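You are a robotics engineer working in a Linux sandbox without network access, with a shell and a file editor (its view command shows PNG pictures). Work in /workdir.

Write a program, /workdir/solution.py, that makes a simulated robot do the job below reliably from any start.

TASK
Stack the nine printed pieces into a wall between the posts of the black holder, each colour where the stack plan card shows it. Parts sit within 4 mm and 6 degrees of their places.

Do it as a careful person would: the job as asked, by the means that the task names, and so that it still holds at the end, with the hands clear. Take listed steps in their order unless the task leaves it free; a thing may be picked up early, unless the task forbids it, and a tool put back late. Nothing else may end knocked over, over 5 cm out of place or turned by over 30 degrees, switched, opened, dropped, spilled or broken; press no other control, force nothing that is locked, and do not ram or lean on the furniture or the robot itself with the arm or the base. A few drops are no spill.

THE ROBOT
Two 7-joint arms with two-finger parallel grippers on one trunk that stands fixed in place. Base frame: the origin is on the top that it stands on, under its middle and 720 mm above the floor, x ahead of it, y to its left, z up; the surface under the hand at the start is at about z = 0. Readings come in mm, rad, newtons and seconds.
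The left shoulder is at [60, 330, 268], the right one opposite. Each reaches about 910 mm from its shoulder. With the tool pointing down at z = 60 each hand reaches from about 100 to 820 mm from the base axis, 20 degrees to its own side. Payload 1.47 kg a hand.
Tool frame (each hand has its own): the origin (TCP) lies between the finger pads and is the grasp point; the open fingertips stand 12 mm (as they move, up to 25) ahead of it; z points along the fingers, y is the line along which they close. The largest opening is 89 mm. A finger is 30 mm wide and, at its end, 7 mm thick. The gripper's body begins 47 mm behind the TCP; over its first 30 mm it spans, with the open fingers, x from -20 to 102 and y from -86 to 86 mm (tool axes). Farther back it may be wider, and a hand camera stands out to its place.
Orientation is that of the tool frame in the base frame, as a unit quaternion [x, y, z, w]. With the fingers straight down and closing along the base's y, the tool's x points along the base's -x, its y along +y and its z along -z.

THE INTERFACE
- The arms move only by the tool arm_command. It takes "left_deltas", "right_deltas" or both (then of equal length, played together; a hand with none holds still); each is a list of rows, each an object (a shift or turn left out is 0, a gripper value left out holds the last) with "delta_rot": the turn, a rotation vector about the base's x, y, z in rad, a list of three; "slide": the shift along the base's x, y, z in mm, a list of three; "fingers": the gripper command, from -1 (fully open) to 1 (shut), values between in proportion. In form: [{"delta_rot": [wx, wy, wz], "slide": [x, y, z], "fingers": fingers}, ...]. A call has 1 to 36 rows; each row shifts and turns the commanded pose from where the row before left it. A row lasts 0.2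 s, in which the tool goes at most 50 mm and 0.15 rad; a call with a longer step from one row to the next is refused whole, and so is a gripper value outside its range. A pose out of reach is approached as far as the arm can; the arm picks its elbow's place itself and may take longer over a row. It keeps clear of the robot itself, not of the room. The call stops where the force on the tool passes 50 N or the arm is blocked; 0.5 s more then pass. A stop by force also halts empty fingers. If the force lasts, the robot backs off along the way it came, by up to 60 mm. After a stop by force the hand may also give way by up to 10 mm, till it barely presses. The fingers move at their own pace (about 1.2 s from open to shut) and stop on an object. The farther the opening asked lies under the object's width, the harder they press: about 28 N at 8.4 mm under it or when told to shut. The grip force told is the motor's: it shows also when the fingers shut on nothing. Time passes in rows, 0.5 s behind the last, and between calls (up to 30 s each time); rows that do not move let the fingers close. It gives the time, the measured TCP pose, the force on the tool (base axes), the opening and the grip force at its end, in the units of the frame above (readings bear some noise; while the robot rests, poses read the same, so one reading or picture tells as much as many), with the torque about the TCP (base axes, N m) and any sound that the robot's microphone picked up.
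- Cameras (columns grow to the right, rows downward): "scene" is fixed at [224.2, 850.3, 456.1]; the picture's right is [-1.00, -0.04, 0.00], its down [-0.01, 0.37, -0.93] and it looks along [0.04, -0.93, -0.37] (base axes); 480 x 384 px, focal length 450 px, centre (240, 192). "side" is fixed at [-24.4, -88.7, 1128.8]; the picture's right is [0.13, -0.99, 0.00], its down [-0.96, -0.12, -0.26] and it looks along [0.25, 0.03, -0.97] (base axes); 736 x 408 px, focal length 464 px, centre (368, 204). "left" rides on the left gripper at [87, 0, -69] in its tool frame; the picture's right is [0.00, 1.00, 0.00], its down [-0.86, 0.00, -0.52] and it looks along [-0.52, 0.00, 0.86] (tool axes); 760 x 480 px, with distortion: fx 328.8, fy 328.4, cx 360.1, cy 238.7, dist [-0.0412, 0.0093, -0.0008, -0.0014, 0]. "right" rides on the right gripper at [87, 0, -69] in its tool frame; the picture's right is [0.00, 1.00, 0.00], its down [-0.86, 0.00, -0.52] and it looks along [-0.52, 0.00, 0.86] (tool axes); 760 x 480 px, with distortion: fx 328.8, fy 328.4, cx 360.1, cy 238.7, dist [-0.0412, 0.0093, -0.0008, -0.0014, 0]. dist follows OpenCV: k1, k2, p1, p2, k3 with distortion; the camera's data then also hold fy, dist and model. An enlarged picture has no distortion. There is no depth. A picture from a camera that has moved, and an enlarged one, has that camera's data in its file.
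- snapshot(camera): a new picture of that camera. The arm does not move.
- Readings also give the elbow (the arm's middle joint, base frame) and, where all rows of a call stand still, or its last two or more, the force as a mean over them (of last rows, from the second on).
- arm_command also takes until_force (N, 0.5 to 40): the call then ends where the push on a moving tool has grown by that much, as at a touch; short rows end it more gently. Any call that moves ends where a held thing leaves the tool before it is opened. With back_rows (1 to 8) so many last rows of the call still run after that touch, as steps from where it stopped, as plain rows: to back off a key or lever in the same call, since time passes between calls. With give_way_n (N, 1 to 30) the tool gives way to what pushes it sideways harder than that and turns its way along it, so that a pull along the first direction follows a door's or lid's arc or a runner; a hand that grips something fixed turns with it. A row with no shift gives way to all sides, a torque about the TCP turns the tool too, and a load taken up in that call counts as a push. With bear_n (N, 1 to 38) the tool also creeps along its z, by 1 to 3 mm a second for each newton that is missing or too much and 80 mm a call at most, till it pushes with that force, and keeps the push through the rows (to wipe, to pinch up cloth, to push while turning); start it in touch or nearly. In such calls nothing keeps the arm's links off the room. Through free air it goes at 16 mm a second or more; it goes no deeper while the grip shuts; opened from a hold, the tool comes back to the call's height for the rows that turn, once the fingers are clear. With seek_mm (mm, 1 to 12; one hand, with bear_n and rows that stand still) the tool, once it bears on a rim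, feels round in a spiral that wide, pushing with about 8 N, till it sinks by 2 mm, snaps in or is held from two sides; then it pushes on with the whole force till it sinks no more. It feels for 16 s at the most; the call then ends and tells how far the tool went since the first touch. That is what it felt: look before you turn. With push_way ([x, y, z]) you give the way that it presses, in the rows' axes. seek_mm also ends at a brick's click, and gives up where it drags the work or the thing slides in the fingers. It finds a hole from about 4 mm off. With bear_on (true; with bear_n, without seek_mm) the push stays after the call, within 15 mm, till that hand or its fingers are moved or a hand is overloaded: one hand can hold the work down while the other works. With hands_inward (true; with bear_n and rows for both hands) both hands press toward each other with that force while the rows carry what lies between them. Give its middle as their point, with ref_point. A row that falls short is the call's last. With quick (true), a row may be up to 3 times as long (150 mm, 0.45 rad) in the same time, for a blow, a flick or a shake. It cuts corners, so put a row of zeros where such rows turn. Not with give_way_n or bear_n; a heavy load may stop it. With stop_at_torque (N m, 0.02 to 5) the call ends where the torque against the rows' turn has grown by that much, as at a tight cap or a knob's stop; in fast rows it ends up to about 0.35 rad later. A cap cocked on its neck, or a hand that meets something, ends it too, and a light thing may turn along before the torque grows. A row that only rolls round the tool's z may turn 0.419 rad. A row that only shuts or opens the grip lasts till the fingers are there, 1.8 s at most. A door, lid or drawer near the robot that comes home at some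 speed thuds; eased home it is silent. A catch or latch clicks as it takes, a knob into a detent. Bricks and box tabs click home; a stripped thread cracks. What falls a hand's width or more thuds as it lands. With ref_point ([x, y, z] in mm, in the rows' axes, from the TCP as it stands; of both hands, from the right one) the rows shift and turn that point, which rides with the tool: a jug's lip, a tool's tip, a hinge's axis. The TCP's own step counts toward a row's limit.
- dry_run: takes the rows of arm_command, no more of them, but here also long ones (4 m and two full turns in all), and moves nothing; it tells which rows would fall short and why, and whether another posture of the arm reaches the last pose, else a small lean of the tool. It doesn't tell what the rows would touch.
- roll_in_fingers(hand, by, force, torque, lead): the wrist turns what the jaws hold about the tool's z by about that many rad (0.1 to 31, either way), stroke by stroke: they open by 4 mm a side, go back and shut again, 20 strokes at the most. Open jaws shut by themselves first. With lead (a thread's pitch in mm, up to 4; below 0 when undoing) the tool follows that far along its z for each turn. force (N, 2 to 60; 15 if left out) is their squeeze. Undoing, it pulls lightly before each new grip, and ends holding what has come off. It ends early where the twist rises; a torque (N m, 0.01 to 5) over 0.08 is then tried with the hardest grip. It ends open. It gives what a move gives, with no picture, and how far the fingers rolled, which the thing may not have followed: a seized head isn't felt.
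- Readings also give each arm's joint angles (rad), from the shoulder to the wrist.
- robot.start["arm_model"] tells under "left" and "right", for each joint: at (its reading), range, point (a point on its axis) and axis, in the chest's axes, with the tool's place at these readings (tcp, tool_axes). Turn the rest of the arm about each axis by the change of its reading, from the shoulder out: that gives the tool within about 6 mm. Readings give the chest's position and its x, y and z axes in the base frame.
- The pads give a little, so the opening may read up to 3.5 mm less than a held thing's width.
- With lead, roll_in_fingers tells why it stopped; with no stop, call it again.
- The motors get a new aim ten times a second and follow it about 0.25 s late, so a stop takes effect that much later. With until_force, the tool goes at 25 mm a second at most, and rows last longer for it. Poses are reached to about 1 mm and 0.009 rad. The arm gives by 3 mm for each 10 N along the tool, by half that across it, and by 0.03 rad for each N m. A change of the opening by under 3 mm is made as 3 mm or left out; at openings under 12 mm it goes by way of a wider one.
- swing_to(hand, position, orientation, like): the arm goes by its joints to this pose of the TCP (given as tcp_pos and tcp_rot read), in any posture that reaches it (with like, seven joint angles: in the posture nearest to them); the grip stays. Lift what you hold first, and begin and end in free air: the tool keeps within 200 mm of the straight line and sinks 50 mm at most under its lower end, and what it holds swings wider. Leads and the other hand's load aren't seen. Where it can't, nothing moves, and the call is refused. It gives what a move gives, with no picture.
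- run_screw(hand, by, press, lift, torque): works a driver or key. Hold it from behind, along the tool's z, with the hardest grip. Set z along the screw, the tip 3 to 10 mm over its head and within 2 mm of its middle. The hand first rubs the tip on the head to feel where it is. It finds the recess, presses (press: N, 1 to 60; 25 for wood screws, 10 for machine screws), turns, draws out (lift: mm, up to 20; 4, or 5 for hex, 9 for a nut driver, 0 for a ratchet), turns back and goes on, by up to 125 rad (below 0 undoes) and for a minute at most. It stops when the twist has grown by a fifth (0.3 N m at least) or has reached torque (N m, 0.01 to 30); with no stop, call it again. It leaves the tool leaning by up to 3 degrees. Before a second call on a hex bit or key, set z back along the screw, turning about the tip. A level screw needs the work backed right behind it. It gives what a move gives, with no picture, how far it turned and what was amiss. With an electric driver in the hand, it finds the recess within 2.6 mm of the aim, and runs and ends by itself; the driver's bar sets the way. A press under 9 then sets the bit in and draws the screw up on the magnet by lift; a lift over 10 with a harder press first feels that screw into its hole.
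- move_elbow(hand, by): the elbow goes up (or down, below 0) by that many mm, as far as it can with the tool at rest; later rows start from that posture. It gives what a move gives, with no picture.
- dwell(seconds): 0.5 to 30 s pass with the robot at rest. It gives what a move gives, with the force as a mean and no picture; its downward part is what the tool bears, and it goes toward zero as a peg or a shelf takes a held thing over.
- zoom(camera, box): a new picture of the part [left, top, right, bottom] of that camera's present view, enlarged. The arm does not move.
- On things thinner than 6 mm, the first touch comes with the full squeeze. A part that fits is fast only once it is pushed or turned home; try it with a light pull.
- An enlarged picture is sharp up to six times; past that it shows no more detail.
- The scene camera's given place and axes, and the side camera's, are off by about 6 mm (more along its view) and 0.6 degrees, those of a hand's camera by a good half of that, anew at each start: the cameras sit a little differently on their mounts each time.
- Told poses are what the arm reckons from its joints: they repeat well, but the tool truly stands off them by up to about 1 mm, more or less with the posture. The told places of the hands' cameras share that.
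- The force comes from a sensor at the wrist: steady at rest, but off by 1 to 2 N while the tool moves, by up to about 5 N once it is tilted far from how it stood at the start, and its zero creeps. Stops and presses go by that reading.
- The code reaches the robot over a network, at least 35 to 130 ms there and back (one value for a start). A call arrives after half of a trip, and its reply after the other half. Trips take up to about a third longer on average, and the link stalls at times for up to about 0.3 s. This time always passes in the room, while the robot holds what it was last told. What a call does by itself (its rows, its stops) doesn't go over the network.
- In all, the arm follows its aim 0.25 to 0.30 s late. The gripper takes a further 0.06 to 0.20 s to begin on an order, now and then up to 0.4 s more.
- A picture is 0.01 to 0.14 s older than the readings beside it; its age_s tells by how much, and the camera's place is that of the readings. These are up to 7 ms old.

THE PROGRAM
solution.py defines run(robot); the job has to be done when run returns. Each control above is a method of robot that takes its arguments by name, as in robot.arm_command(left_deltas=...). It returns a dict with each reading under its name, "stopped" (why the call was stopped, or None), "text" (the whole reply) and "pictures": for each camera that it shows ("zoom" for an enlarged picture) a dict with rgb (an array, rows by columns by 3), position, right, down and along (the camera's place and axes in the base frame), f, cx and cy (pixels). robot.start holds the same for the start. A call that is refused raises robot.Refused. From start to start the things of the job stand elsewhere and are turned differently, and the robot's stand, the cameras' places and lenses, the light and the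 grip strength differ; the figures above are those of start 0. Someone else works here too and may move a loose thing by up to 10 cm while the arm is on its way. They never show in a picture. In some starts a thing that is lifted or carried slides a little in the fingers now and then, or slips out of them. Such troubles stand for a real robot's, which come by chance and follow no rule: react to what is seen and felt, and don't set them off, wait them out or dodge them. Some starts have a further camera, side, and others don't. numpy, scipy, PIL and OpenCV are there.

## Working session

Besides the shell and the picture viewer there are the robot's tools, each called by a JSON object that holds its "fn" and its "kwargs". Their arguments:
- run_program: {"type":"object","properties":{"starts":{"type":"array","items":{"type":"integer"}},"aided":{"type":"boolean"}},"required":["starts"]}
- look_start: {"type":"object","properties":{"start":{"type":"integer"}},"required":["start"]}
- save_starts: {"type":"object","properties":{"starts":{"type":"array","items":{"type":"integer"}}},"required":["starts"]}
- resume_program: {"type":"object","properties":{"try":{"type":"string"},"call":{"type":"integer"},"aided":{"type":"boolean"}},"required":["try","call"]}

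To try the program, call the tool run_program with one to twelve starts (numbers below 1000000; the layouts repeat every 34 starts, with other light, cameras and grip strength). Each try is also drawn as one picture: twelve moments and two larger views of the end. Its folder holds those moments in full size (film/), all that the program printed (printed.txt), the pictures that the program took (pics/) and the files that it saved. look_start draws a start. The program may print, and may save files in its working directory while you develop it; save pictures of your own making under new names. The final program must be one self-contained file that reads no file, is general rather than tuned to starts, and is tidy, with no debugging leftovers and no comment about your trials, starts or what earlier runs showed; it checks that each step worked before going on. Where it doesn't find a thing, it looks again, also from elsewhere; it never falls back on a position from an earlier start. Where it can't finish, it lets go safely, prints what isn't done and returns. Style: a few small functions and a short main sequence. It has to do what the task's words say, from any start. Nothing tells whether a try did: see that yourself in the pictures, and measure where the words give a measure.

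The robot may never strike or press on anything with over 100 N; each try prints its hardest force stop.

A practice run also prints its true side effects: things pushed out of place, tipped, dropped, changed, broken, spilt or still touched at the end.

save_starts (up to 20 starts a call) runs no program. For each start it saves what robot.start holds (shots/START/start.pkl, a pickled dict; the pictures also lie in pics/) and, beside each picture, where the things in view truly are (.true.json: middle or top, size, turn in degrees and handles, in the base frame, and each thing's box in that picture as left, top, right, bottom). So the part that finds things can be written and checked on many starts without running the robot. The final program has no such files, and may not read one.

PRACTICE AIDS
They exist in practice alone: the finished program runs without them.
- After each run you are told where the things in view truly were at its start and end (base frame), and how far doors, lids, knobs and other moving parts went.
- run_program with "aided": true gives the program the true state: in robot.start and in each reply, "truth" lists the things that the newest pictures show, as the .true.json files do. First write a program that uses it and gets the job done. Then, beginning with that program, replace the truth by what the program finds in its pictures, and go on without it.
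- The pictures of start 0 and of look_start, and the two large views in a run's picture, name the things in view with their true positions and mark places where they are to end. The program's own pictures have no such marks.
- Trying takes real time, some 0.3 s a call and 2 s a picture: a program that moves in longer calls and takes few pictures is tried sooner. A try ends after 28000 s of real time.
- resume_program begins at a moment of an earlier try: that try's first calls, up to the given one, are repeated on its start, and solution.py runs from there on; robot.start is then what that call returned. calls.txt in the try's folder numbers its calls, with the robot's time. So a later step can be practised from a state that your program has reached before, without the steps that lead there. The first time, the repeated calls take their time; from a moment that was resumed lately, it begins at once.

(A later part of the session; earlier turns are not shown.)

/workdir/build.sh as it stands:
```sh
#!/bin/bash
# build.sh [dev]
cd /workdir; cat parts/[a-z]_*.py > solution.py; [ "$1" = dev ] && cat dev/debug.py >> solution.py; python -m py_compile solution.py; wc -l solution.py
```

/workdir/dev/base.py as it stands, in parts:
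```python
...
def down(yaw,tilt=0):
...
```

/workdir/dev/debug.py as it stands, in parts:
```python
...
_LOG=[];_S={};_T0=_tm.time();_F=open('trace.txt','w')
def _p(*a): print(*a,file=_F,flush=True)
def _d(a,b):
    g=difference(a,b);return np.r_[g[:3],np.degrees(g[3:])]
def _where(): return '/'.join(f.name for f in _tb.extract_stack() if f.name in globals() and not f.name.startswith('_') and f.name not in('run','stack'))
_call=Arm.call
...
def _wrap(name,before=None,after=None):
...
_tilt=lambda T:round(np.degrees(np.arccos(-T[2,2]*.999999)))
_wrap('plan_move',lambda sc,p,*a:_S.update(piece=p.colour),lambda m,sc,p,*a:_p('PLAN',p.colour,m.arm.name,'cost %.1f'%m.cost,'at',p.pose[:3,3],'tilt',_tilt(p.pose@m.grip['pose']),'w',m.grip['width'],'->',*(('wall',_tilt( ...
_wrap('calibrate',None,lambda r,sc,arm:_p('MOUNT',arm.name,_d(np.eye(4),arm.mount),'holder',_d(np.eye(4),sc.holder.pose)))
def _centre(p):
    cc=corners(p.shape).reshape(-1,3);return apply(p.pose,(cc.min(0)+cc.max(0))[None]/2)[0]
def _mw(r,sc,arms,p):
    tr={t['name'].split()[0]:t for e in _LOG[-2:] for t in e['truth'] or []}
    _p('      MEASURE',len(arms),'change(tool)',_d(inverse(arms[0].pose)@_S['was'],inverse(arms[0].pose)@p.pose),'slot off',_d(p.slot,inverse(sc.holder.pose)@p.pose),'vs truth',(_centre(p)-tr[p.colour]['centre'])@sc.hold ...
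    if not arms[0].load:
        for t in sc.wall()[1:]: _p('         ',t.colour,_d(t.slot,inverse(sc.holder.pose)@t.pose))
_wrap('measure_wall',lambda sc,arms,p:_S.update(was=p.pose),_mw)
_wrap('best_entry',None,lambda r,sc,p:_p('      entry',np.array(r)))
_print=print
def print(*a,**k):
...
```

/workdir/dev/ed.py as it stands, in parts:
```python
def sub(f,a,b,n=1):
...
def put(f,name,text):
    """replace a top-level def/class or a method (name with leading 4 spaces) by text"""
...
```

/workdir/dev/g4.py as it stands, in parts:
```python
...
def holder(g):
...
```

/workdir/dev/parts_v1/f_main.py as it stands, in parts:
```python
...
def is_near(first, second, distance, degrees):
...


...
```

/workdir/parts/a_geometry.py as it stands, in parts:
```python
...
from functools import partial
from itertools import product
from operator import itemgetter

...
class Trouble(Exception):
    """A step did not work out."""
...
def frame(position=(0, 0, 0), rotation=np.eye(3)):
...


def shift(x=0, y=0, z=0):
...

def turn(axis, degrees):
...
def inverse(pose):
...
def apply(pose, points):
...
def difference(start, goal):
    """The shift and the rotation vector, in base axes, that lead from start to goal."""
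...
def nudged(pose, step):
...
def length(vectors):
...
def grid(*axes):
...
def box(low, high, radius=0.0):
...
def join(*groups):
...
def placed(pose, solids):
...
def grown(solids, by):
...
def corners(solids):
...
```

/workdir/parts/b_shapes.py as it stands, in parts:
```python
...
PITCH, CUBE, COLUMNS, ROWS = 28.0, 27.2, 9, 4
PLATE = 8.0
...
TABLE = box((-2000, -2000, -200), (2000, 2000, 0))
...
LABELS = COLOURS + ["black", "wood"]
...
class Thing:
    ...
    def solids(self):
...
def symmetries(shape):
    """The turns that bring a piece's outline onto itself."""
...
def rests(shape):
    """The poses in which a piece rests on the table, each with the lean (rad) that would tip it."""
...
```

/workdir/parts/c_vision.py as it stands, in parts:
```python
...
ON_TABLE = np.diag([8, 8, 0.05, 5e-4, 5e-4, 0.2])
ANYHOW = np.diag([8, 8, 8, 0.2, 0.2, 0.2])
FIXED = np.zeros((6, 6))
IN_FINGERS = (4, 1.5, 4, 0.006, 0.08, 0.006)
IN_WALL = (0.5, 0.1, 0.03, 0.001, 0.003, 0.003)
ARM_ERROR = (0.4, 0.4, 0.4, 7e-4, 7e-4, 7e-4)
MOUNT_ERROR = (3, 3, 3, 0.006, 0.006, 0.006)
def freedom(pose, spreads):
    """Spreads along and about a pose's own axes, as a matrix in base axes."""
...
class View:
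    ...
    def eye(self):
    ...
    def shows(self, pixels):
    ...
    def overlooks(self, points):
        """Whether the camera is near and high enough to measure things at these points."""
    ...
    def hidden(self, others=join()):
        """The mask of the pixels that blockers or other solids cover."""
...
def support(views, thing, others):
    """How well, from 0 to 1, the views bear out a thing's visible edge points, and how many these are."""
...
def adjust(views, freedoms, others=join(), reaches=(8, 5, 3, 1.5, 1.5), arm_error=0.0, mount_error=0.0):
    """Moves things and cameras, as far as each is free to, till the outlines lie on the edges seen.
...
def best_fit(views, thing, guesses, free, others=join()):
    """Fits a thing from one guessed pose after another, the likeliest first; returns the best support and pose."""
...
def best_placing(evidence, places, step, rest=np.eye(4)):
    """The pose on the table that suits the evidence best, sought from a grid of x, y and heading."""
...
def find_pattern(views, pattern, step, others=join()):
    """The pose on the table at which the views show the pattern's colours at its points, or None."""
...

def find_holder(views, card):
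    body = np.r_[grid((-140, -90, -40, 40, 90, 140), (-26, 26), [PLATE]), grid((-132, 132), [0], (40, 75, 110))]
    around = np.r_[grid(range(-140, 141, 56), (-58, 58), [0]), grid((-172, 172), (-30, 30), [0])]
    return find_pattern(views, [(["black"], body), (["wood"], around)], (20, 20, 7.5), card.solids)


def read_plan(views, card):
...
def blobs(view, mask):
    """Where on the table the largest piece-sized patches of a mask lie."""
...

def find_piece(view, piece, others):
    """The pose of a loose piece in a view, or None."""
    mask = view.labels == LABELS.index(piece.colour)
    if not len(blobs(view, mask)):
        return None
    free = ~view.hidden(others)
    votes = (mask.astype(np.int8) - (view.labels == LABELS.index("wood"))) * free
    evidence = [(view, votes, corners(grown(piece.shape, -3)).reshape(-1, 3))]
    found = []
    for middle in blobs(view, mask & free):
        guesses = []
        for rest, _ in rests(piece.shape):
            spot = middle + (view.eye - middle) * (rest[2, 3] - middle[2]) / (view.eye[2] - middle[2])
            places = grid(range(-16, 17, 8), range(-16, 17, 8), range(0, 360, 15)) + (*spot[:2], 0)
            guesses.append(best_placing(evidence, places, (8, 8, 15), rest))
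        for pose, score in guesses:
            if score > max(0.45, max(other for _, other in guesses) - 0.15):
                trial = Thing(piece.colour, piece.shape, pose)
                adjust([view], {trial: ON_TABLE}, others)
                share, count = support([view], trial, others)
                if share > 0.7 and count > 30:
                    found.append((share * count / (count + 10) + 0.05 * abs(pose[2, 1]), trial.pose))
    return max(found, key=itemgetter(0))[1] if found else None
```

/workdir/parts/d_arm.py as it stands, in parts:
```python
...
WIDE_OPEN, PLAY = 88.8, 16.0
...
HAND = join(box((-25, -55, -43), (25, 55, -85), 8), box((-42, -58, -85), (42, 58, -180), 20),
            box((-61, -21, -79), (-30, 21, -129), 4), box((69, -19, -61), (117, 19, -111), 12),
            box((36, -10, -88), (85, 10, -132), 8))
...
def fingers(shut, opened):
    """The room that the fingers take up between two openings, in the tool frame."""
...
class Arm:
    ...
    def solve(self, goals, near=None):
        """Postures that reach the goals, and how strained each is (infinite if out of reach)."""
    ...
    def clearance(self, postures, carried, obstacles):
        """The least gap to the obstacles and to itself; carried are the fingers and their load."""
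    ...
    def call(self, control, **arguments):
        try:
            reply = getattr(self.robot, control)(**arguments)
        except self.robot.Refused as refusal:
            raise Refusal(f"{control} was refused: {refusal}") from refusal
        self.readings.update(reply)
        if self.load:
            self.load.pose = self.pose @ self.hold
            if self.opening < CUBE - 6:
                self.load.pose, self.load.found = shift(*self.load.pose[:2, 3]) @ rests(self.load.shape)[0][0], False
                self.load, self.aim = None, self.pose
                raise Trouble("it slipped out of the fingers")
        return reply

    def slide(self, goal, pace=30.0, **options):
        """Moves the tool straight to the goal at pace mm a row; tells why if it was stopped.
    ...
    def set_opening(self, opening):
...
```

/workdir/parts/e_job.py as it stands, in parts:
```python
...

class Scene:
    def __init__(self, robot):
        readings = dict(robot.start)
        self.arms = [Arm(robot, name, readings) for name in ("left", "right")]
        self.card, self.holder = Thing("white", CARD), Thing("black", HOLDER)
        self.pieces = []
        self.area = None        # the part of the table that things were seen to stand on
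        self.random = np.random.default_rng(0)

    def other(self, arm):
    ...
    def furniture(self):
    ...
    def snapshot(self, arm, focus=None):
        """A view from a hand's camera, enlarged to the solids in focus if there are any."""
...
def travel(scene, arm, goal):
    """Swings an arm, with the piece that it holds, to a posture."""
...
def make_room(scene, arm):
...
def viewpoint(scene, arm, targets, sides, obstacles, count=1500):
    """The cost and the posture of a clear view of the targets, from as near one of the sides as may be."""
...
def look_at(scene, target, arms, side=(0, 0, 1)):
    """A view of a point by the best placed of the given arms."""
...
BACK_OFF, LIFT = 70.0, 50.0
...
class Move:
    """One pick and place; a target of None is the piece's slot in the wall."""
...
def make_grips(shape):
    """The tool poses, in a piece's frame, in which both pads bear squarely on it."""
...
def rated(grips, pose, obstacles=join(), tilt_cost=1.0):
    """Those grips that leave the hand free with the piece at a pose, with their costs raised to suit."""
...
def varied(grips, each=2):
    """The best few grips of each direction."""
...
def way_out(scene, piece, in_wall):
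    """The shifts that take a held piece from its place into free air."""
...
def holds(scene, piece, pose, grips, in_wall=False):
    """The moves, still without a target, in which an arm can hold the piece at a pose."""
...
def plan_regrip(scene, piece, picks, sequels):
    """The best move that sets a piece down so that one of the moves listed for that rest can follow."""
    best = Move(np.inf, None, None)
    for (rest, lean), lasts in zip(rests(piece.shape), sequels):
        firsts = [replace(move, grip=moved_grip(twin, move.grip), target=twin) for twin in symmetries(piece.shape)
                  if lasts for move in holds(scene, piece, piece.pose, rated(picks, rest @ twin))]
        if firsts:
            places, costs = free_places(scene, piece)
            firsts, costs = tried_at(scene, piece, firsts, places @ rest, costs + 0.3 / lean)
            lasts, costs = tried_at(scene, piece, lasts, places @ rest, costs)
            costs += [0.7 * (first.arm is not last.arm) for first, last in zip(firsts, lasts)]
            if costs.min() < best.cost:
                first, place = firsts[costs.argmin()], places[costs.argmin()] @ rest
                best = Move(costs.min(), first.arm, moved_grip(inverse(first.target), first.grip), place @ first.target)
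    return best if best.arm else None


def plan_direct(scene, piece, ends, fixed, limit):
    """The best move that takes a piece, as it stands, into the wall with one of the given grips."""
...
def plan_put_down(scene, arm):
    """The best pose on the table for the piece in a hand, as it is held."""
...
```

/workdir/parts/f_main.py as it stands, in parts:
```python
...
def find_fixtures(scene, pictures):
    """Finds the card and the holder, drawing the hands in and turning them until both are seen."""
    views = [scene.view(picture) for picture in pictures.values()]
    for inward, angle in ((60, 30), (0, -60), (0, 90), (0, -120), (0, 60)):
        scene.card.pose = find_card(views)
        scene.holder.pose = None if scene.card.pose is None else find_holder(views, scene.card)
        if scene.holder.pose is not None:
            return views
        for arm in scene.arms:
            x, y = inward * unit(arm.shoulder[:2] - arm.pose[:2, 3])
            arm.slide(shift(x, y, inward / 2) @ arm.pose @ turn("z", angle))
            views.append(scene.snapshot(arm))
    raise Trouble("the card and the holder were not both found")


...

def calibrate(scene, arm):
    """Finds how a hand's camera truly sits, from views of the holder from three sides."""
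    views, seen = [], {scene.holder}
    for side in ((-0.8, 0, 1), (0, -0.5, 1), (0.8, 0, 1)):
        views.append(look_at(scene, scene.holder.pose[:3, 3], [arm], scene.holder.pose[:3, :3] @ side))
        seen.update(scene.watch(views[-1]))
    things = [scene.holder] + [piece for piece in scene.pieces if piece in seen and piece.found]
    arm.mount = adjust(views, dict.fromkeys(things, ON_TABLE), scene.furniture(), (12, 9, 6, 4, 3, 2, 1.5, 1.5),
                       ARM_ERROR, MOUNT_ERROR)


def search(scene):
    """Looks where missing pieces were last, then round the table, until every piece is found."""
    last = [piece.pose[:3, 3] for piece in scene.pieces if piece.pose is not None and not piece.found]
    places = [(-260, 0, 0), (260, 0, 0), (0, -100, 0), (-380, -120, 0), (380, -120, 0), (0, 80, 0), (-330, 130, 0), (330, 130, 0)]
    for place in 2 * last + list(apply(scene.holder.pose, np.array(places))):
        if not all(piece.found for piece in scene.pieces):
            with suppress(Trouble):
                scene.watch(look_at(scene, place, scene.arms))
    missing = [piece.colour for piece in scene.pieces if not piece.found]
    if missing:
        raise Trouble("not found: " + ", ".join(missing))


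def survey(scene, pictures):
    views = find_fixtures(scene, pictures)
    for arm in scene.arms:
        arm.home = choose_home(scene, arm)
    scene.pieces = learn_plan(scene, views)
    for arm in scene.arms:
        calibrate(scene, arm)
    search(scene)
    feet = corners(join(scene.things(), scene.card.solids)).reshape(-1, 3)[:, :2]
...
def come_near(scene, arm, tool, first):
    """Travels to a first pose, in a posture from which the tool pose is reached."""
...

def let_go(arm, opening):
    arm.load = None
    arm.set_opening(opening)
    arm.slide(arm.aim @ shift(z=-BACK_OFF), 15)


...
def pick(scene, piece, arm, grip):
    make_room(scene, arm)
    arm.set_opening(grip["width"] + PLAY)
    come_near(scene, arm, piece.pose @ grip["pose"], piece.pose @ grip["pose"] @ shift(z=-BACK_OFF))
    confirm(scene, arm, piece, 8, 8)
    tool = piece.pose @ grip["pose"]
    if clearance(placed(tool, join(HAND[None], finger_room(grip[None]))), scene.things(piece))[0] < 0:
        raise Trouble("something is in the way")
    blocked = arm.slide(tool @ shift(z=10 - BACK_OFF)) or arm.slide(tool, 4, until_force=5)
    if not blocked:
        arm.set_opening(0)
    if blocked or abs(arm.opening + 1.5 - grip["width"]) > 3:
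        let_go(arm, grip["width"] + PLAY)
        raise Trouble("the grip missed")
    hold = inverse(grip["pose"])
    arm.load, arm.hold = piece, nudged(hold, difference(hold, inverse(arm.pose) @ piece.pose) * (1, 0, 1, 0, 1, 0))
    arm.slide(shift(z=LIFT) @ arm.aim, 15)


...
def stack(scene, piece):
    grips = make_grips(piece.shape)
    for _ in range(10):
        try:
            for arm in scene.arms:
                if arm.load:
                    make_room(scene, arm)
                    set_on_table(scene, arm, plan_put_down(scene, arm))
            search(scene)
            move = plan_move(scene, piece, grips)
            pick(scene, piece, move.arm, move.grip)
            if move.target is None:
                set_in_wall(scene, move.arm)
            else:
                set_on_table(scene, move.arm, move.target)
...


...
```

```bash
cd /workdir/dev && python - <<'EOF'
from ed import *
sub('c','''IN_FINGERS = (4, 1.5, 4, 0.006, 0.08, 0.006)
''','''IN_FINGERS = (4, 1.5, 4, 0.006, 0.01, 0.006)
SLIPPED = (4, 1.5, 4, 0.006, 0.08, 0.006)
''')
sub('c','ARM_ERROR = (0.4, 0.4, 0.4, 7e-4, 7e-4, 7e-4)','ARM_ERROR = np.array([0.4, 0.4, 0.4, 7e-4, 7e-4, 7e-4])')
put('c','find_holder','''
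def find_holder(views, card):
    body = np.r_[grid((-146, -90, -40, 40, 90, 146), (-34, -24, 24, 34), [PLATE]), grid((-132, 132), (-14, 14), (40, 75, 110))]
    around = np.r_[grid(range(-140, 141, 56), (-60, -48, 48, 60), [0]), grid((-174, -162, 162, 174), (-30, 30), [0])]
    return find_pattern(views, [(["black"], body), (["wood"], around)], (20, 20, 7.5), card.solids)
''')
put('c','find_piece','''
def find_piece(view, piece, others):
    """The pose of a piece that rests on the table in a view, or None."""
    mask = view.labels == LABELS.index(piece.colour)
    if not len(blobs(view, mask)):
        return None
    free = ~view.hidden(others)
    votes = (mask.astype(np.int8) - (view.labels == LABELS.index("wood"))) * free
    evidence = [(view, votes, corners(grown(piece.shape, -3)).reshape(-1, 3))]
    found = [(0.72, None)]
    for middle in blobs(view, mask & free):
        guesses = []
        for rest, _ in rests(piece.shape):
            spot = middle + (view.eye - middle) * (rest[2, 3] - middle[2]) / (view.eye[2] - middle[2])
            places = grid(range(-16, 17, 8), range(-16, 17, 8), range(0, 360, 15)) + (*spot[:2], 0)
            guesses.append(best_placing(evidence, places, (8, 8, 15), rest))
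        for pose, score in guesses:
            if score > max(0.3, max(other for _, other in guesses) - 0.2):
                trial = replace(piece, pose=pose)
                adjust([view], {trial: ON_TABLE}, others)
                share, count = support([view], trial, others)
                found.append((share * count / (count + 10) + 0.05 * abs(pose[2, 1]), trial.pose))
    return max(found, key=itemgetter(0))[1]
''')
put('e','    watch','''
    def is_in_slot(self, piece, distance, degrees):
        return any(is_near(twin, self.holder.pose @ piece.slot, distance, degrees) for twin in piece.pose @ symmetries(piece.shape))

    def around(self, *things):
        """The solids that may hide some things."""
        return join(self.furniture(), self.things(*things, *[piece for piece in self.pieces if not piece.found]))

    def free_pieces(self):
        return [piece for piece in self.pieces if all(arm.load is not piece for arm in self.arms)]

    def track(self, view, piece):
        """Brings a piece's pose up to date with a view; tells whether the view shows it."""
        others, pose = self.around(piece), None
        if piece.pose is not None and view.overlooks(piece.pose[:3, 3]):
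            count = support([view], piece, others)[1]
            share, pose = best_fit([view], piece, [piece.pose] * (count > 30), ON_TABLE, others)
            piece.found &= count < 50 or share > 0.45
            pose = pose if share > 0.68 else None
        if pose is None:
            pose = find_piece(view, piece, others)
        if pose is not None:
            piece.pose, piece.found = pose, True
        return pose is not None

    def watch(self, view):
        """Tracks all loose pieces, and returns those that the view shows."""
        return [piece for piece in self.free_pieces() if not piece.seated and self.track(view, piece)]

    def fit_wall(self, views, arm=None):
        """Fits the cameras, the pieces in the holder and an arm's load to the views, and notes which pieces are seated."""
        pieces = [piece for piece in self.free_pieces() if self.is_in_slot(piece, 10, 15)]
        freedoms = {piece: freedom(piece.pose, IN_WALL) if piece.seated else ANYHOW / 6 for piece in pieces}
        freedoms[self.holder] = FIXED
        if arm:
            freedoms[arm.load] = freedom(arm.pose, SLIPPED if len(views) > 1 else IN_FINGERS)
        adjust(views, freedoms, self.around(*freedoms), (5, 3, 2, 1.5, 1.5), ARM_ERROR)
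        if arm:
            arm.hold = inverse(arm.pose) @ arm.load.pose
        for piece in pieces:
            share, count = support(views, piece, self.around(piece))
            shown = (share - 0.6) * count > (-8 if piece.seated else 5)
            piece.found, piece.seated = shown or piece.seated, shown and self.is_in_slot(piece, *SEATED)
''')
sub('e','''class Scene:''','''SEATED = 3.2, 4.5       # mm and degrees from its place within which a piece counts as seated


class Scene:''')
sub('e','''    make_room(scene, arm)
    travel(scene, arm, posture)
    arm.call("dwell"''','''    make_room(scene, arm)
    travel(scene, arm, posture)
    arm.set_opening(WIDE_OPEN)
    arm.call("dwell"''')
put('e','plan_move','''
def any_move(scene, grips):
    return [Move(grip["cost"], arm, grip) for grip in varied(grips) for arm in scene.arms]


def plan_stacking(scene, piece, grips):
    """The next move for a piece: into the wall, else to where it is one or two new grips away from it."""
    fixed, slot = join(scene.furniture(), scene.things(piece)), scene.holder.pose @ piece.slot
    poses = [rest for rest, _ in rests(piece.shape)]
    ends = rated(grips[abs(grips["pose"][:, 1, 1]) > 0.9], slot, fixed, 2.0)
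    into_wall = [holds(scene, piece, slot, rated(ends, rest), True) for rest in poses]
    limit = min((move.cost for moves in into_wall for move in moves), default=0) + 4
    into_wall = [[move for move in moves if move.cost < limit] for moves in into_wall]
    picks = rated(grips, piece.pose, fixed)
    move = plan_direct(scene, piece, ends, fixed, limit + 1) or plan_regrip(scene, piece, picks, into_wall)
    if not move and any(into_wall):
        leading = np.concatenate([rated(grips, rest) for rest, moves in zip(poses, into_wall) if moves])
        move = plan_regrip(scene, piece, picks, [any_move(scene, rated(leading, rest)) for rest in poses])
    return move


def plan_clearing(scene, piece, grips):
    """A move that takes a piece to any free place on the table."""
    picks = rated(grips, piece.pose, join(scene.furniture(), scene.things(piece)))
    return plan_regrip(scene, piece, picks, [any_move(scene, rated(grips, rest)) for rest, _ in rests(piece.shape)])


def plan_move(scene, doubt):
    """The piece to move next and its move. Pieces in the way of the one whose turn it is go first.
    The more doubt, the more the choice of grips varies."""
    piece, *later = dropwhile(attrgetter("seated"), scene.pieces)
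    above_holder = placed(scene.holder.pose, box((-140, -20, 0), (140, 20, 300)))
    in_way = [other for other in later if clearance(other.solids[None], above_holder)[0] < 0]
    near = [other for other in later if length(other.pose[:3, 3] - piece.pose[:3, 3]) < 150]
    for plan, chosen in ([(plan_clearing, other) for other in sorted(in_way, key=lambda other: -other.pose[2, 3])[:1]]
                         or [(plan_stacking, piece), (plan_clearing, piece), *[(plan_clearing, other) for other in near]]):
        grips = make_grips(chosen.shape)
        grips["cost"] += doubt * scene.random.random(len(grips))
        move = plan(scene, chosen, grips)
        if move:
            return chosen, move
    raise Trouble(f"no hand can move the {chosen.colour} piece")
''')
sub('a','from itertools import product','from itertools import dropwhile, product')
sub('a','from operator import itemgetter','from operator import attrgetter, itemgetter')
sub('e','costs + 0.3 / lean','costs + 0.06 / lean ** 2',2)
sub('d','''                self.load, self.aim = None, self.pose
                raise Trouble("it slipped out of the fingers")''','''                self.load, self.aim = None, self.pose
                raise Trouble("a piece slipped out of the fingers")''')

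put('f','calibrate','''
def calibrate(scene, arm):
    """Finds how a hand's camera truly sits, and the holder's exact pose, from views from three sides."""
    for _ in range(3):
        views, seen = [], set()
        for side in ((-0.8, 0, 1), (0, -0.5, 1), (0.8, 0, 1)):
            views.append(look_at(scene, scene.holder.pose[:3, 3], [arm], scene.holder.pose[:3, :3] @ side))
            seen.update(scene.watch(views[-1]))
        pose = find_holder(views, scene.card)
        if pose is not None:
            scene.holder.pose = pose
            things = [scene.holder] + [piece for piece in scene.pieces if piece in seen and piece.found]
            mount = adjust(views, dict.fromkeys(things, ON_TABLE), scene.furniture(), (12, 9, 6, 4, 3, 2, 1.5, 1.5),
                           ARM_ERROR, MOUNT_ERROR)
            if support(views, scene.holder, scene.around(scene.holder))[0] > 0.7:
                arm.mount = arm.mount @ mount
                return
    raise Trouble(f"the {arm.name} hand's camera does not find the holder")
''')
put('f','search','''
def search(scene):
    """Looks where missing pieces were last, then round the table, until every piece is found."""
    last = [piece.pose[:3, 3] for piece in scene.pieces if piece.pose is not None and not piece.found]
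    places = [(-260, 0, 0), (260, 0, 0), (0, -100, 0), (-380, -120, 0), (380, -120, 0), (0, 80, 0), (-330, 130, 0), (330, 130, 0)]
    for place in 2 * last + list(apply(scene.holder.pose, np.array(places))):
        if not all(piece.found for piece in scene.pieces):
            with suppress(Trouble):
                scene.watch(look_at(scene, place, scene.arms, (*scene.random.uniform(-0.4, 0.4, 2), 1)))
    missing = [piece.colour for piece in scene.pieces if not piece.found]
    if missing:
        raise Trouble("not found: " + ", ".join(missing))


def inspect_wall(scene):
    """Looks at the wall from the front and from above, and notes which pieces are seated."""
    middle = (scene.holder.pose @ shift(z=60))[:3, 3]
    views = [look_at(scene, middle, scene.arms, scene.holder.pose[:3, :3] @ side) for side in ((0, -1, 0.7), (0, 0.5, 1))]
    for _ in range(2):
        scene.fit_wall(views)
''')
s=open('../parts/f_main.py').read()
s=s[:s.index('def let_go(')]
s+='''def lift(scene, arm, least):
    """Raises the held piece straight up till it is clear of everything."""
    heights = np.arange(least, 170, 10.0)
    gaps = clearance(placed(shift(z=heights), arm.load.solids), join(grown(TABLE, CUBE), scene.things(arm.load)))
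    arm.slide(shift(z=heights[np.argmax(gaps > 12)]) @ arm.aim, 12)


def let_go(arm, opening):
    arm.load = None
    arm.set_opening(opening)
    arm.slide(arm.aim @ shift(z=-BACK_OFF), 15)


def confirm(scene, arm, piece):
    """Looks whether a loose piece is where it is taken to be."""
    expected, piece.seated = piece.pose, False
    piece.found = piece in scene.watch(scene.snapshot(arm))
    if not piece.found or not is_near(expected, piece.pose, 9, 9):
        raise Trouble(f"the {piece.colour} piece is not where it was expected")


def hand_is_free(scene, piece, tool, width):
    hand = placed(tool[None], join(HAND, fingers(width, width + PLAY)))
    return clearance(hand, join(TABLE, scene.things(piece)))[0] > 0


def pick(scene, piece, arm, grip):
    make_room(scene, arm)
    come_near(scene, arm, piece.pose @ grip["pose"], piece.pose @ grip["pose"] @ shift(z=-BACK_OFF))
    arm.set_opening(grip["width"] + PLAY)
    confirm(scene, arm, piece)
    tool = piece.pose @ grip["pose"]
    if not hand_is_free(scene, piece, tool, grip["width"]):
        raise Trouble(f"something lies too near the {piece.colour} piece")
    blocked = arm.slide(tool @ shift(z=10 - BACK_OFF)) or arm.slide(tool, 4, until_force=5)
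    if not blocked:
        arm.set_opening(0)
    if blocked or abs(arm.opening + 1 - grip["width"]) > 3:
        let_go(arm, grip["width"] + PLAY)
        piece.found = False
        raise Trouble(f"the grip missed the {piece.colour} piece")
    squared = inverse(grip["pose"])
    arm.load, arm.hold = piece, nudged(squared, difference(squared, inverse(arm.pose) @ piece.pose) * (1, 0, 1, 0, 1, 0))
    lift(scene, arm, LIFT)


def check_hold(scene, arm, views):
    """Finds how the held piece now lies in the fingers."""
    piece, others = arm.load, scene.around(arm.load)
    x, z, angle = grid((0, -7, 7), (0, 7, -7, 14), (0, -12, 12, -24, 24)).T
    share, pose = best_fit(views, piece, [piece.pose], freedom(arm.pose, IN_FINGERS), others)
    if share < 0.88:
        slips = arm.pose @ shift(x, 0, z) @ turn("y", angle) @ arm.hold
        share, pose = max((share + 0.04, pose), best_fit(views, piece, slips, freedom(arm.pose, SLIPPED), others), key=itemgetter(0))
    if share > 0.6:
        piece.pose, arm.hold = pose, inverse(arm.pose) @ pose
    return share > 0.6


def carry(arm, pose, pace, force=4):
    """Takes the held piece straight toward a pose till it touches something; tells whether it did."""
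    return arm.slide(pose @ inverse(arm.hold), pace, until_force=force)


def set_on_table(scene, arm, target):
    piece, above = arm.load, shift(z=LIFT) @ target
    come_near(scene, arm, target @ inverse(arm.hold), above @ inverse(arm.hold))
    for _ in range(4):
        view = scene.snapshot(arm)
        check_hold(scene, arm, [view])
        if is_near(piece.pose, target, 6, 3):
            break
        scene.watch(view)
        if (clearance(placed(target[None], piece.shape), scene.things(piece))[0] < 10
                or not hand_is_free(scene, piece, target @ inverse(arm.hold), arm.opening)):
            raise Trouble(f"the {piece.colour} piece cannot be set down as planned")
        if not carry(arm, shift(z=8) @ target, 5):
            carry(arm, shift(z=-8) @ target, 1.5, 3)
    let_go(arm, arm.opening + PLAY)
    piece.pose = target
    confirm(scene, arm, piece)


def post_watcher(scene, arm):
    """Brings the other hand, if it can get there, to where it sees the held piece go into the wall.
    Returns the arms that see it."""
    watcher, piece, slot = scene.other(arm), arm.load, scene.holder.pose @ arm.load.slot
    lowered = arm.solve(slot @ inverse(arm.hold) @ shift(z=(0, -BACK_OFF)), arm.posture)[0]
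    obstacles = join(scene.obstacles(watcher, piece), *[grown(arm.solids(posture), 10) for posture in lowered])
    targets = apply(np.array([piece.pose, slot]), piece.shape[:, :3, 3]).reshape(-1, 3)
    for height in (0.5, 1, 2):
        cost, posture = viewpoint(scene, watcher, targets, grid([0], (-1, 1), [height]) @ slot[:3, :3].T, obstacles)
        with suppress(Trouble):
            if cost < np.inf:
                travel(scene, watcher, posture)
                watcher.set_opening(WIDE_OPEN)
                return [arm, watcher]
    return [arm]


def measure_wall(scene, arms):
    """Measures the wall, and the piece that the first arm holds, with the cameras of the given arms."""
    arm, seated = arms[0], scene.wall()[1:]
    arm.call("dwell", seconds=0.5)
    focus = join(scene.holder.solids, arm.load.solids if arm.load else join())
    views = [scene.snapshot(arm)] + [scene.snapshot(watcher, focus) for watcher in arms[1:]]
    scene.fit_wall(views)
    if arm.load and not check_hold(scene, arm, views):
        raise Trouble(f"the {arm.load.colour} piece lies askew in the fingers")
    scene.fit_wall(views, arm if arm.load else None)
    if not all(piece.seated for piece in seated):
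        raise Trouble("the wall has changed")


def best_entry(scene, piece):
    """The shift along the wall that keeps a piece clearest of its neighbours, and the height at which it comes to rest."""
    wall, slot = join(*[thing.solids for thing in scene.wall()]), scene.holder.pose @ piece.slot
    offsets, heights = np.arange(-3, 3.01, 0.1), np.arange(2, -3, -0.2)
    way = join(*[placed(shift(z=height), piece.shape) for height in (6, 30, 55)])
    offset = offsets[np.argmax(clearance(placed(slot @ shift(offsets), way), grown(wall, -1), 2.8) - 0.05 * abs(offsets))]
    touches = clearance(placed(slot @ shift(offset, 0, heights), grown(piece.shape, (-2, 0, 0, 0))), wall) < 0
    return offset, heights[touches].max(initial=heights[-1])


def check_way_in(scene, arm):
    """Makes sure that the arm can still seat its piece, as that now lies in the fingers."""
    piece, tool = arm.load, scene.holder.pose @ arm.load.slot @ inverse(arm.hold)
    postures, strain = arm.solve(np.array([frame(), *way_out(scene, piece, True)]) @ tool, arm.posture)
    gaps = arm.clearance(postures, fingers(CUBE, CUBE + PLAY), scene.obstacles(arm, piece))
    if strain.max() == np.inf or gaps.min() < 0:
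        raise Trouble(f"the {piece.colour} piece has slid too far in the fingers")


def set_in_wall(scene, arm):
    piece, slot = arm.load, scene.holder.pose @ arm.load.slot
    above, beside, before = (step @ slot for step in way_out(scene, piece, True))
    come_near(scene, arm, slot @ inverse(arm.hold), before @ inverse(arm.hold))
    arms = post_watcher(scene, arm)
    measure_wall(scene, arms)
    check_way_in(scene, arm)
    if carry(arm, before, 5) or carry(arm, beside, 5) or carry(arm, above @ shift(best_entry(scene, piece)[0]), 3):
        raise Trouble(f"the {piece.colour} piece met something above the wall")
    measure_wall(scene, arms)
    for force, aside in ((3, 0), (4, 0), (5, 1), (5, -1), (8, 0)):
        check_way_in(scene, arm)
        offset, height = best_entry(scene, piece)
        carry(arm, slot @ shift(offset + aside, 0, piece.pose[2, 3] - slot[2, 3] + 3), 3, 10)
        if not carry(arm, slot @ shift(offset + aside, 0, height + 2), 3, force):
            carry(arm, slot @ shift(z=height + 1), 1, 3)
            carry(arm, slot @ shift(z=height - 4), 1, 3)
        measure_wall(scene, arms)
        if scene.is_in_slot(piece, 2.5, 3):
            let_go(arm, CUBE + PLAY)
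            measure_wall(scene, arms)
            break
    if not piece.seated:
        raise Trouble(f"the {piece.colour} piece did not go into its place")
    make_room(scene, arm)


def put_down(scene, arm):
    lift(scene, arm, 10)
    make_room(scene, arm)
    check_hold(scene, arm, [scene.snapshot(arm)])
    set_on_table(scene, arm, plan_put_down(scene, arm))


# ---------------------------------------------------------------- the job

def take_stock(scene):
    """Empties the hands and finds out anew where everything is."""
    for arm in scene.arms:
        if arm.load:
            put_down(scene, arm)
    if any(scene.is_in_slot(piece, 10, 15) for piece in scene.pieces):
        inspect_wall(scene)
    search(scene)


def move_next_piece(scene, doubt):
    search(scene)
    piece, move = plan_move(scene, doubt)
    pick(scene, piece, move.arm, move.grip)
    if move.target is None:
        set_in_wall(scene, move.arm)
    else:
        set_on_table(scene, move.arm, move.target)


def build_wall(scene):
    """Moves pieces till a last look finds them all seated, or till too many steps in a row have failed."""
    failures = 0
    for _ in range(90):
        try:
            if failures or all(piece.seated for piece in scene.pieces):
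                take_stock(scene)
                if all(piece.seated for piece in scene.pieces):
                    return
            move_next_piece(scene, failures)
            failures = 0
        except Trouble as trouble:
            failures += 1
            if failures > 7:
                raise
            print("Trying again:", trouble)
    raise Trouble("too many steps were needed")


def clear_hands(scene):
    for arm in scene.arms:
        with suppress(Trouble):
            if arm.load:
                put_down(scene, arm)
        with suppress(Trouble):
            if arm.load:
                carry(arm, shift(z=-arm.load.pose[2, 3]) @ arm.load.pose, 5)
                let_go(arm, arm.opening + PLAY)
    for arm in 2 * scene.arms:
        with suppress(Trouble):
            travel(scene, arm, arm.home)


def run(robot):
    scene = Scene(robot)
    try:
        survey(scene, robot.start["pictures"])
        build_wall(scene)
        print("The wall is built as the card shows it.")
    except Trouble as trouble:
        left = ", ".join(piece.colour for piece in scene.pieces if not piece.seated) or "all"
        print(f"Not done: {trouble}. Pieces not seen in their places: {left}.")
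    clear_hands(scene)
'''
open('../parts/f_main.py','w').write(s)

s=open('debug.py').read()
s=s.replace("not in('run','stack')","not in('run','build_wall','move_next_piece')")
i=s.index("_wrap('plan_move'");j=s.index("_wrap('calibrate'")
s=s[:i]+'''def _pm(r,sc,*a):
    p,m=r;_S.update(piece=p.colour,p=p)
    _p('PLAN',p.colour,m.arm.name,'cost %.1f'%m.cost,'at',p.pose[:3,3],'tilt',_tilt(p.pose@m.grip['pose']),'w %d'%m.grip['width'],'->',*(('wall',_tilt(m.grip['pose'])) if m.target is None else (m.target[:3,3],_tilt(m.target@m.grip['pose']))))
_wrap('plan_move',None,_pm)
_wrap('check_hold',lambda sc,arm,v:_S.update(h=arm.hold),lambda r,sc,arm,v:_p('      HOLD' if is_near(_S['h'],arm.hold,4,3) and r else '      SLIP',r,_d(_S['h'],arm.hold),'%.2f %d'%support(v,arm.load,sc.around(arm.load))))
'''+s[j:]
s=s.replace("_d(np.eye(4),sc.holder.pose)))","_d(np.eye(4),sc.holder.pose)))")
i=s.index("def _mw(");j=s.index("_wrap('best_entry'")
s=s[:i]+'''def _mw(r,sc,arms):
    tr={t['name'].split()[0]:t for e in _LOG[-2:] for t in e['truth'] or []};p=_S['p']
    _p('      MEASURE',len(arms),'slot off',_d(p.slot,inverse(sc.holder.pose)@p.pose),'vs truth',(_centre(p)-tr[p.colour]['centre'])@sc.holder.pose[:3,:3] if p.colour in tr else '')
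_wrap('measure_wall',None,_mw)
_fw=Scene.fit_wall
def _f(sc,views,*a):
    _fw(sc,views,*a);_p('      wall',*['%s%s %.2f/%d'%(p.colour[:3],'' if p.seated else '?' if p.found else '!',*support(views,p,sc.around(p))) for p in sc.pieces if sc.is_in_slot(p,10,15)])
Scene.fit_wall=_f
_wrap('inspect_wall',None,lambda r,sc:[_p('      INSPECT',t.colour,_d(t.slot,inverse(sc.holder.pose)@t.pose)) for t in sc.wall()[1:]])
'''+s[j:]
open('debug.py','w').write(s)
EOF
cd ..; ./build.sh dev
```

```text
1510 solution.py
```

{"fn": "run_program", "kwargs": {"starts": [11,14], "aided": true}}

```text
start 11: the program ran to its end; ended at 1062 s after 573 calls; force stops 0; side effects: none; picture: runs/012_start11/film.png
truly, at the start (base frame, mm): teal straight piece middle [415.0, 195.0, 14.0], turned -49.0 degrees; purple t-shaped piece middle [288.0, -487.0, 14.0], turned 6.0 degrees; orange l-shaped piece middle [310.0, 203.0, 14.0], turned 86.0 degrees; pink l-shaped piece middle [397.0, -434.0, 14.0], turned -65.0 degrees; red zigzag piece middle [94.0, -132.0, 14.0], turned -120.0 degrees; green zigzag piece middle [304.0, 323.0, 14.0], turned 38.0 degrees; blue t-shaped piece middle [177.0, 310.0, 14.0], turned 158.0 degrees; white l-shaped piece middle [381.0, -270.0, 14.0], turned 86.0 degrees; yellow square piece middle [174.0, 183.0, 14.0], turned -12.0 degrees; stack plan card middle [567.0, -152.0, 133.0], turned -87.0 degrees
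truly, at the end (base frame, mm): teal straight piece middle [282.0, -8.0, 22.0], turned -90.0 degrees; purple t-shaped piece middle [282.0, 48.0, 50.0], turned -90.0 degrees; orange l-shaped piece middle [282.0, -106.0, 36.0], turned -90.0 degrees; pink l-shaped piece middle [283.0, -134.0, 36.0], turned -90.0 degrees; red zigzag piece middle [282.0, -50.0, 63.0], turned -90.0 degrees; green zigzag piece middle [281.0, -8.0, 77.0], turned 90.0 degrees; blue t-shaped piece middle [282.0, 34.0, 91.0], turned -90.0 degrees; white l-shaped piece middle [282.0, -78.0, 91.0], turned -89.0 degrees; yellow square piece middle [282.0, -148.0, 91.0], turned 91.0 degrees
The wall is built as the card shows it.
real 1295 s, cpu 186 s, 141 pictures

start 14: the program ran to its end; ended at 1093 s after 601 calls; force stops 0; side effects: none; picture: runs/012_start14/film.png
truly, at the start (base frame, mm): teal straight piece middle [397.0, 120.0, 14.0], turned -83.0 degrees; purple t-shaped piece middle [286.0, -444.0, 14.0], turned 163.0 degrees; orange l-shaped piece middle [319.0, 190.0, 14.0], turned 85.0 degrees; pink l-shaped piece middle [432.0, -364.0, 14.0], turned -86.0 degrees; red zigzag piece middle [199.0, -271.0, 14.0], turned -117.0 degrees; green zigzag piece middle [319.0, 347.0, 14.0], turned 130.0 degrees; blue t-shaped piece middle [202.0, 329.0, 14.0], turned 95.0 degrees; white l-shaped piece middle [323.0, -278.0, 14.0], turned 95.0 degrees; yellow square piece middle [97.0, 103.0, 14.0], turned -98.0 degrees; stack plan card middle [570.0, -85.0, 133.0], turned -92.0 degrees; tape roll middle [656.0, 410.0, 542.0], turned -90.0 degrees
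truly, at the end (base frame, mm): teal straight piece middle [282.0, -8.0, 22.0], turned 90.0 degrees; purple t-shaped piece middle [282.0, 47.0, 50.0], turned -90.0 degrees; orange l-shaped piece middle [282.0, -106.0, 36.0], turned -90.0 degrees; pink l-shaped piece middle [283.0, -134.0, 36.0], turned -90.0 degrees; red zigzag piece middle [282.0, -50.0, 63.0], turned -90.0 degrees; green zigzag piece middle [282.0, -8.0, 77.0], turned 90.0 degrees; blue t-shaped piece middle [282.0, 33.0, 91.0], turned 90.0 degrees; white l-shaped piece middle [282.0, -78.0, 91.0], turned -90.0 degrees; yellow square piece middle [282.0, -148.0, 91.0], turned -90.0 degrees
Trying again: the pink piece cannot be set down as planned
The wall is built as the card shows it.
real 1338 s, cpu 200 s, 150 pictures
```

```bash
cd /workdir && ls && cat build.sh && wc -l parts/*.py && ls dev
```

```text
__pycache__
build.sh
dev
parts
pics
runs
shots
solution.py
start0
#!/bin/bash
# build.sh [dev]
cd /workdir; cat parts/[a-z]_*.py > solution.py; [ "$1" = dev ] && cat dev/debug.py >> solution.py; python -m py_compile solution.py; wc -l solution.py
  153 parts/a_geometry.py
   67 parts/b_shapes.py
  293 parts/c_vision.py
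  168 parts/d_arm.py
  422 parts/e_job.py
  338 parts/f_main.py
 1441 total
base.py
carve.py
col.py
debug.py
ed.py
fails.py
g1.py
g2.py
g3.py
g4.py
kin0.py
layouts.pkl
lib.py
m.png
mont.py
mw.py
parts_v1
show.py
side_0.png
side_12.png
side_18.png
side_24.png
side_30.png
side_6.png
side_rest.png
t.py
t1.py
t10.py
t11.py
t2.py
t3.py
t4.py
t5.py
t6.py
t7.py
t8.py
t8b.py
t9.py
```

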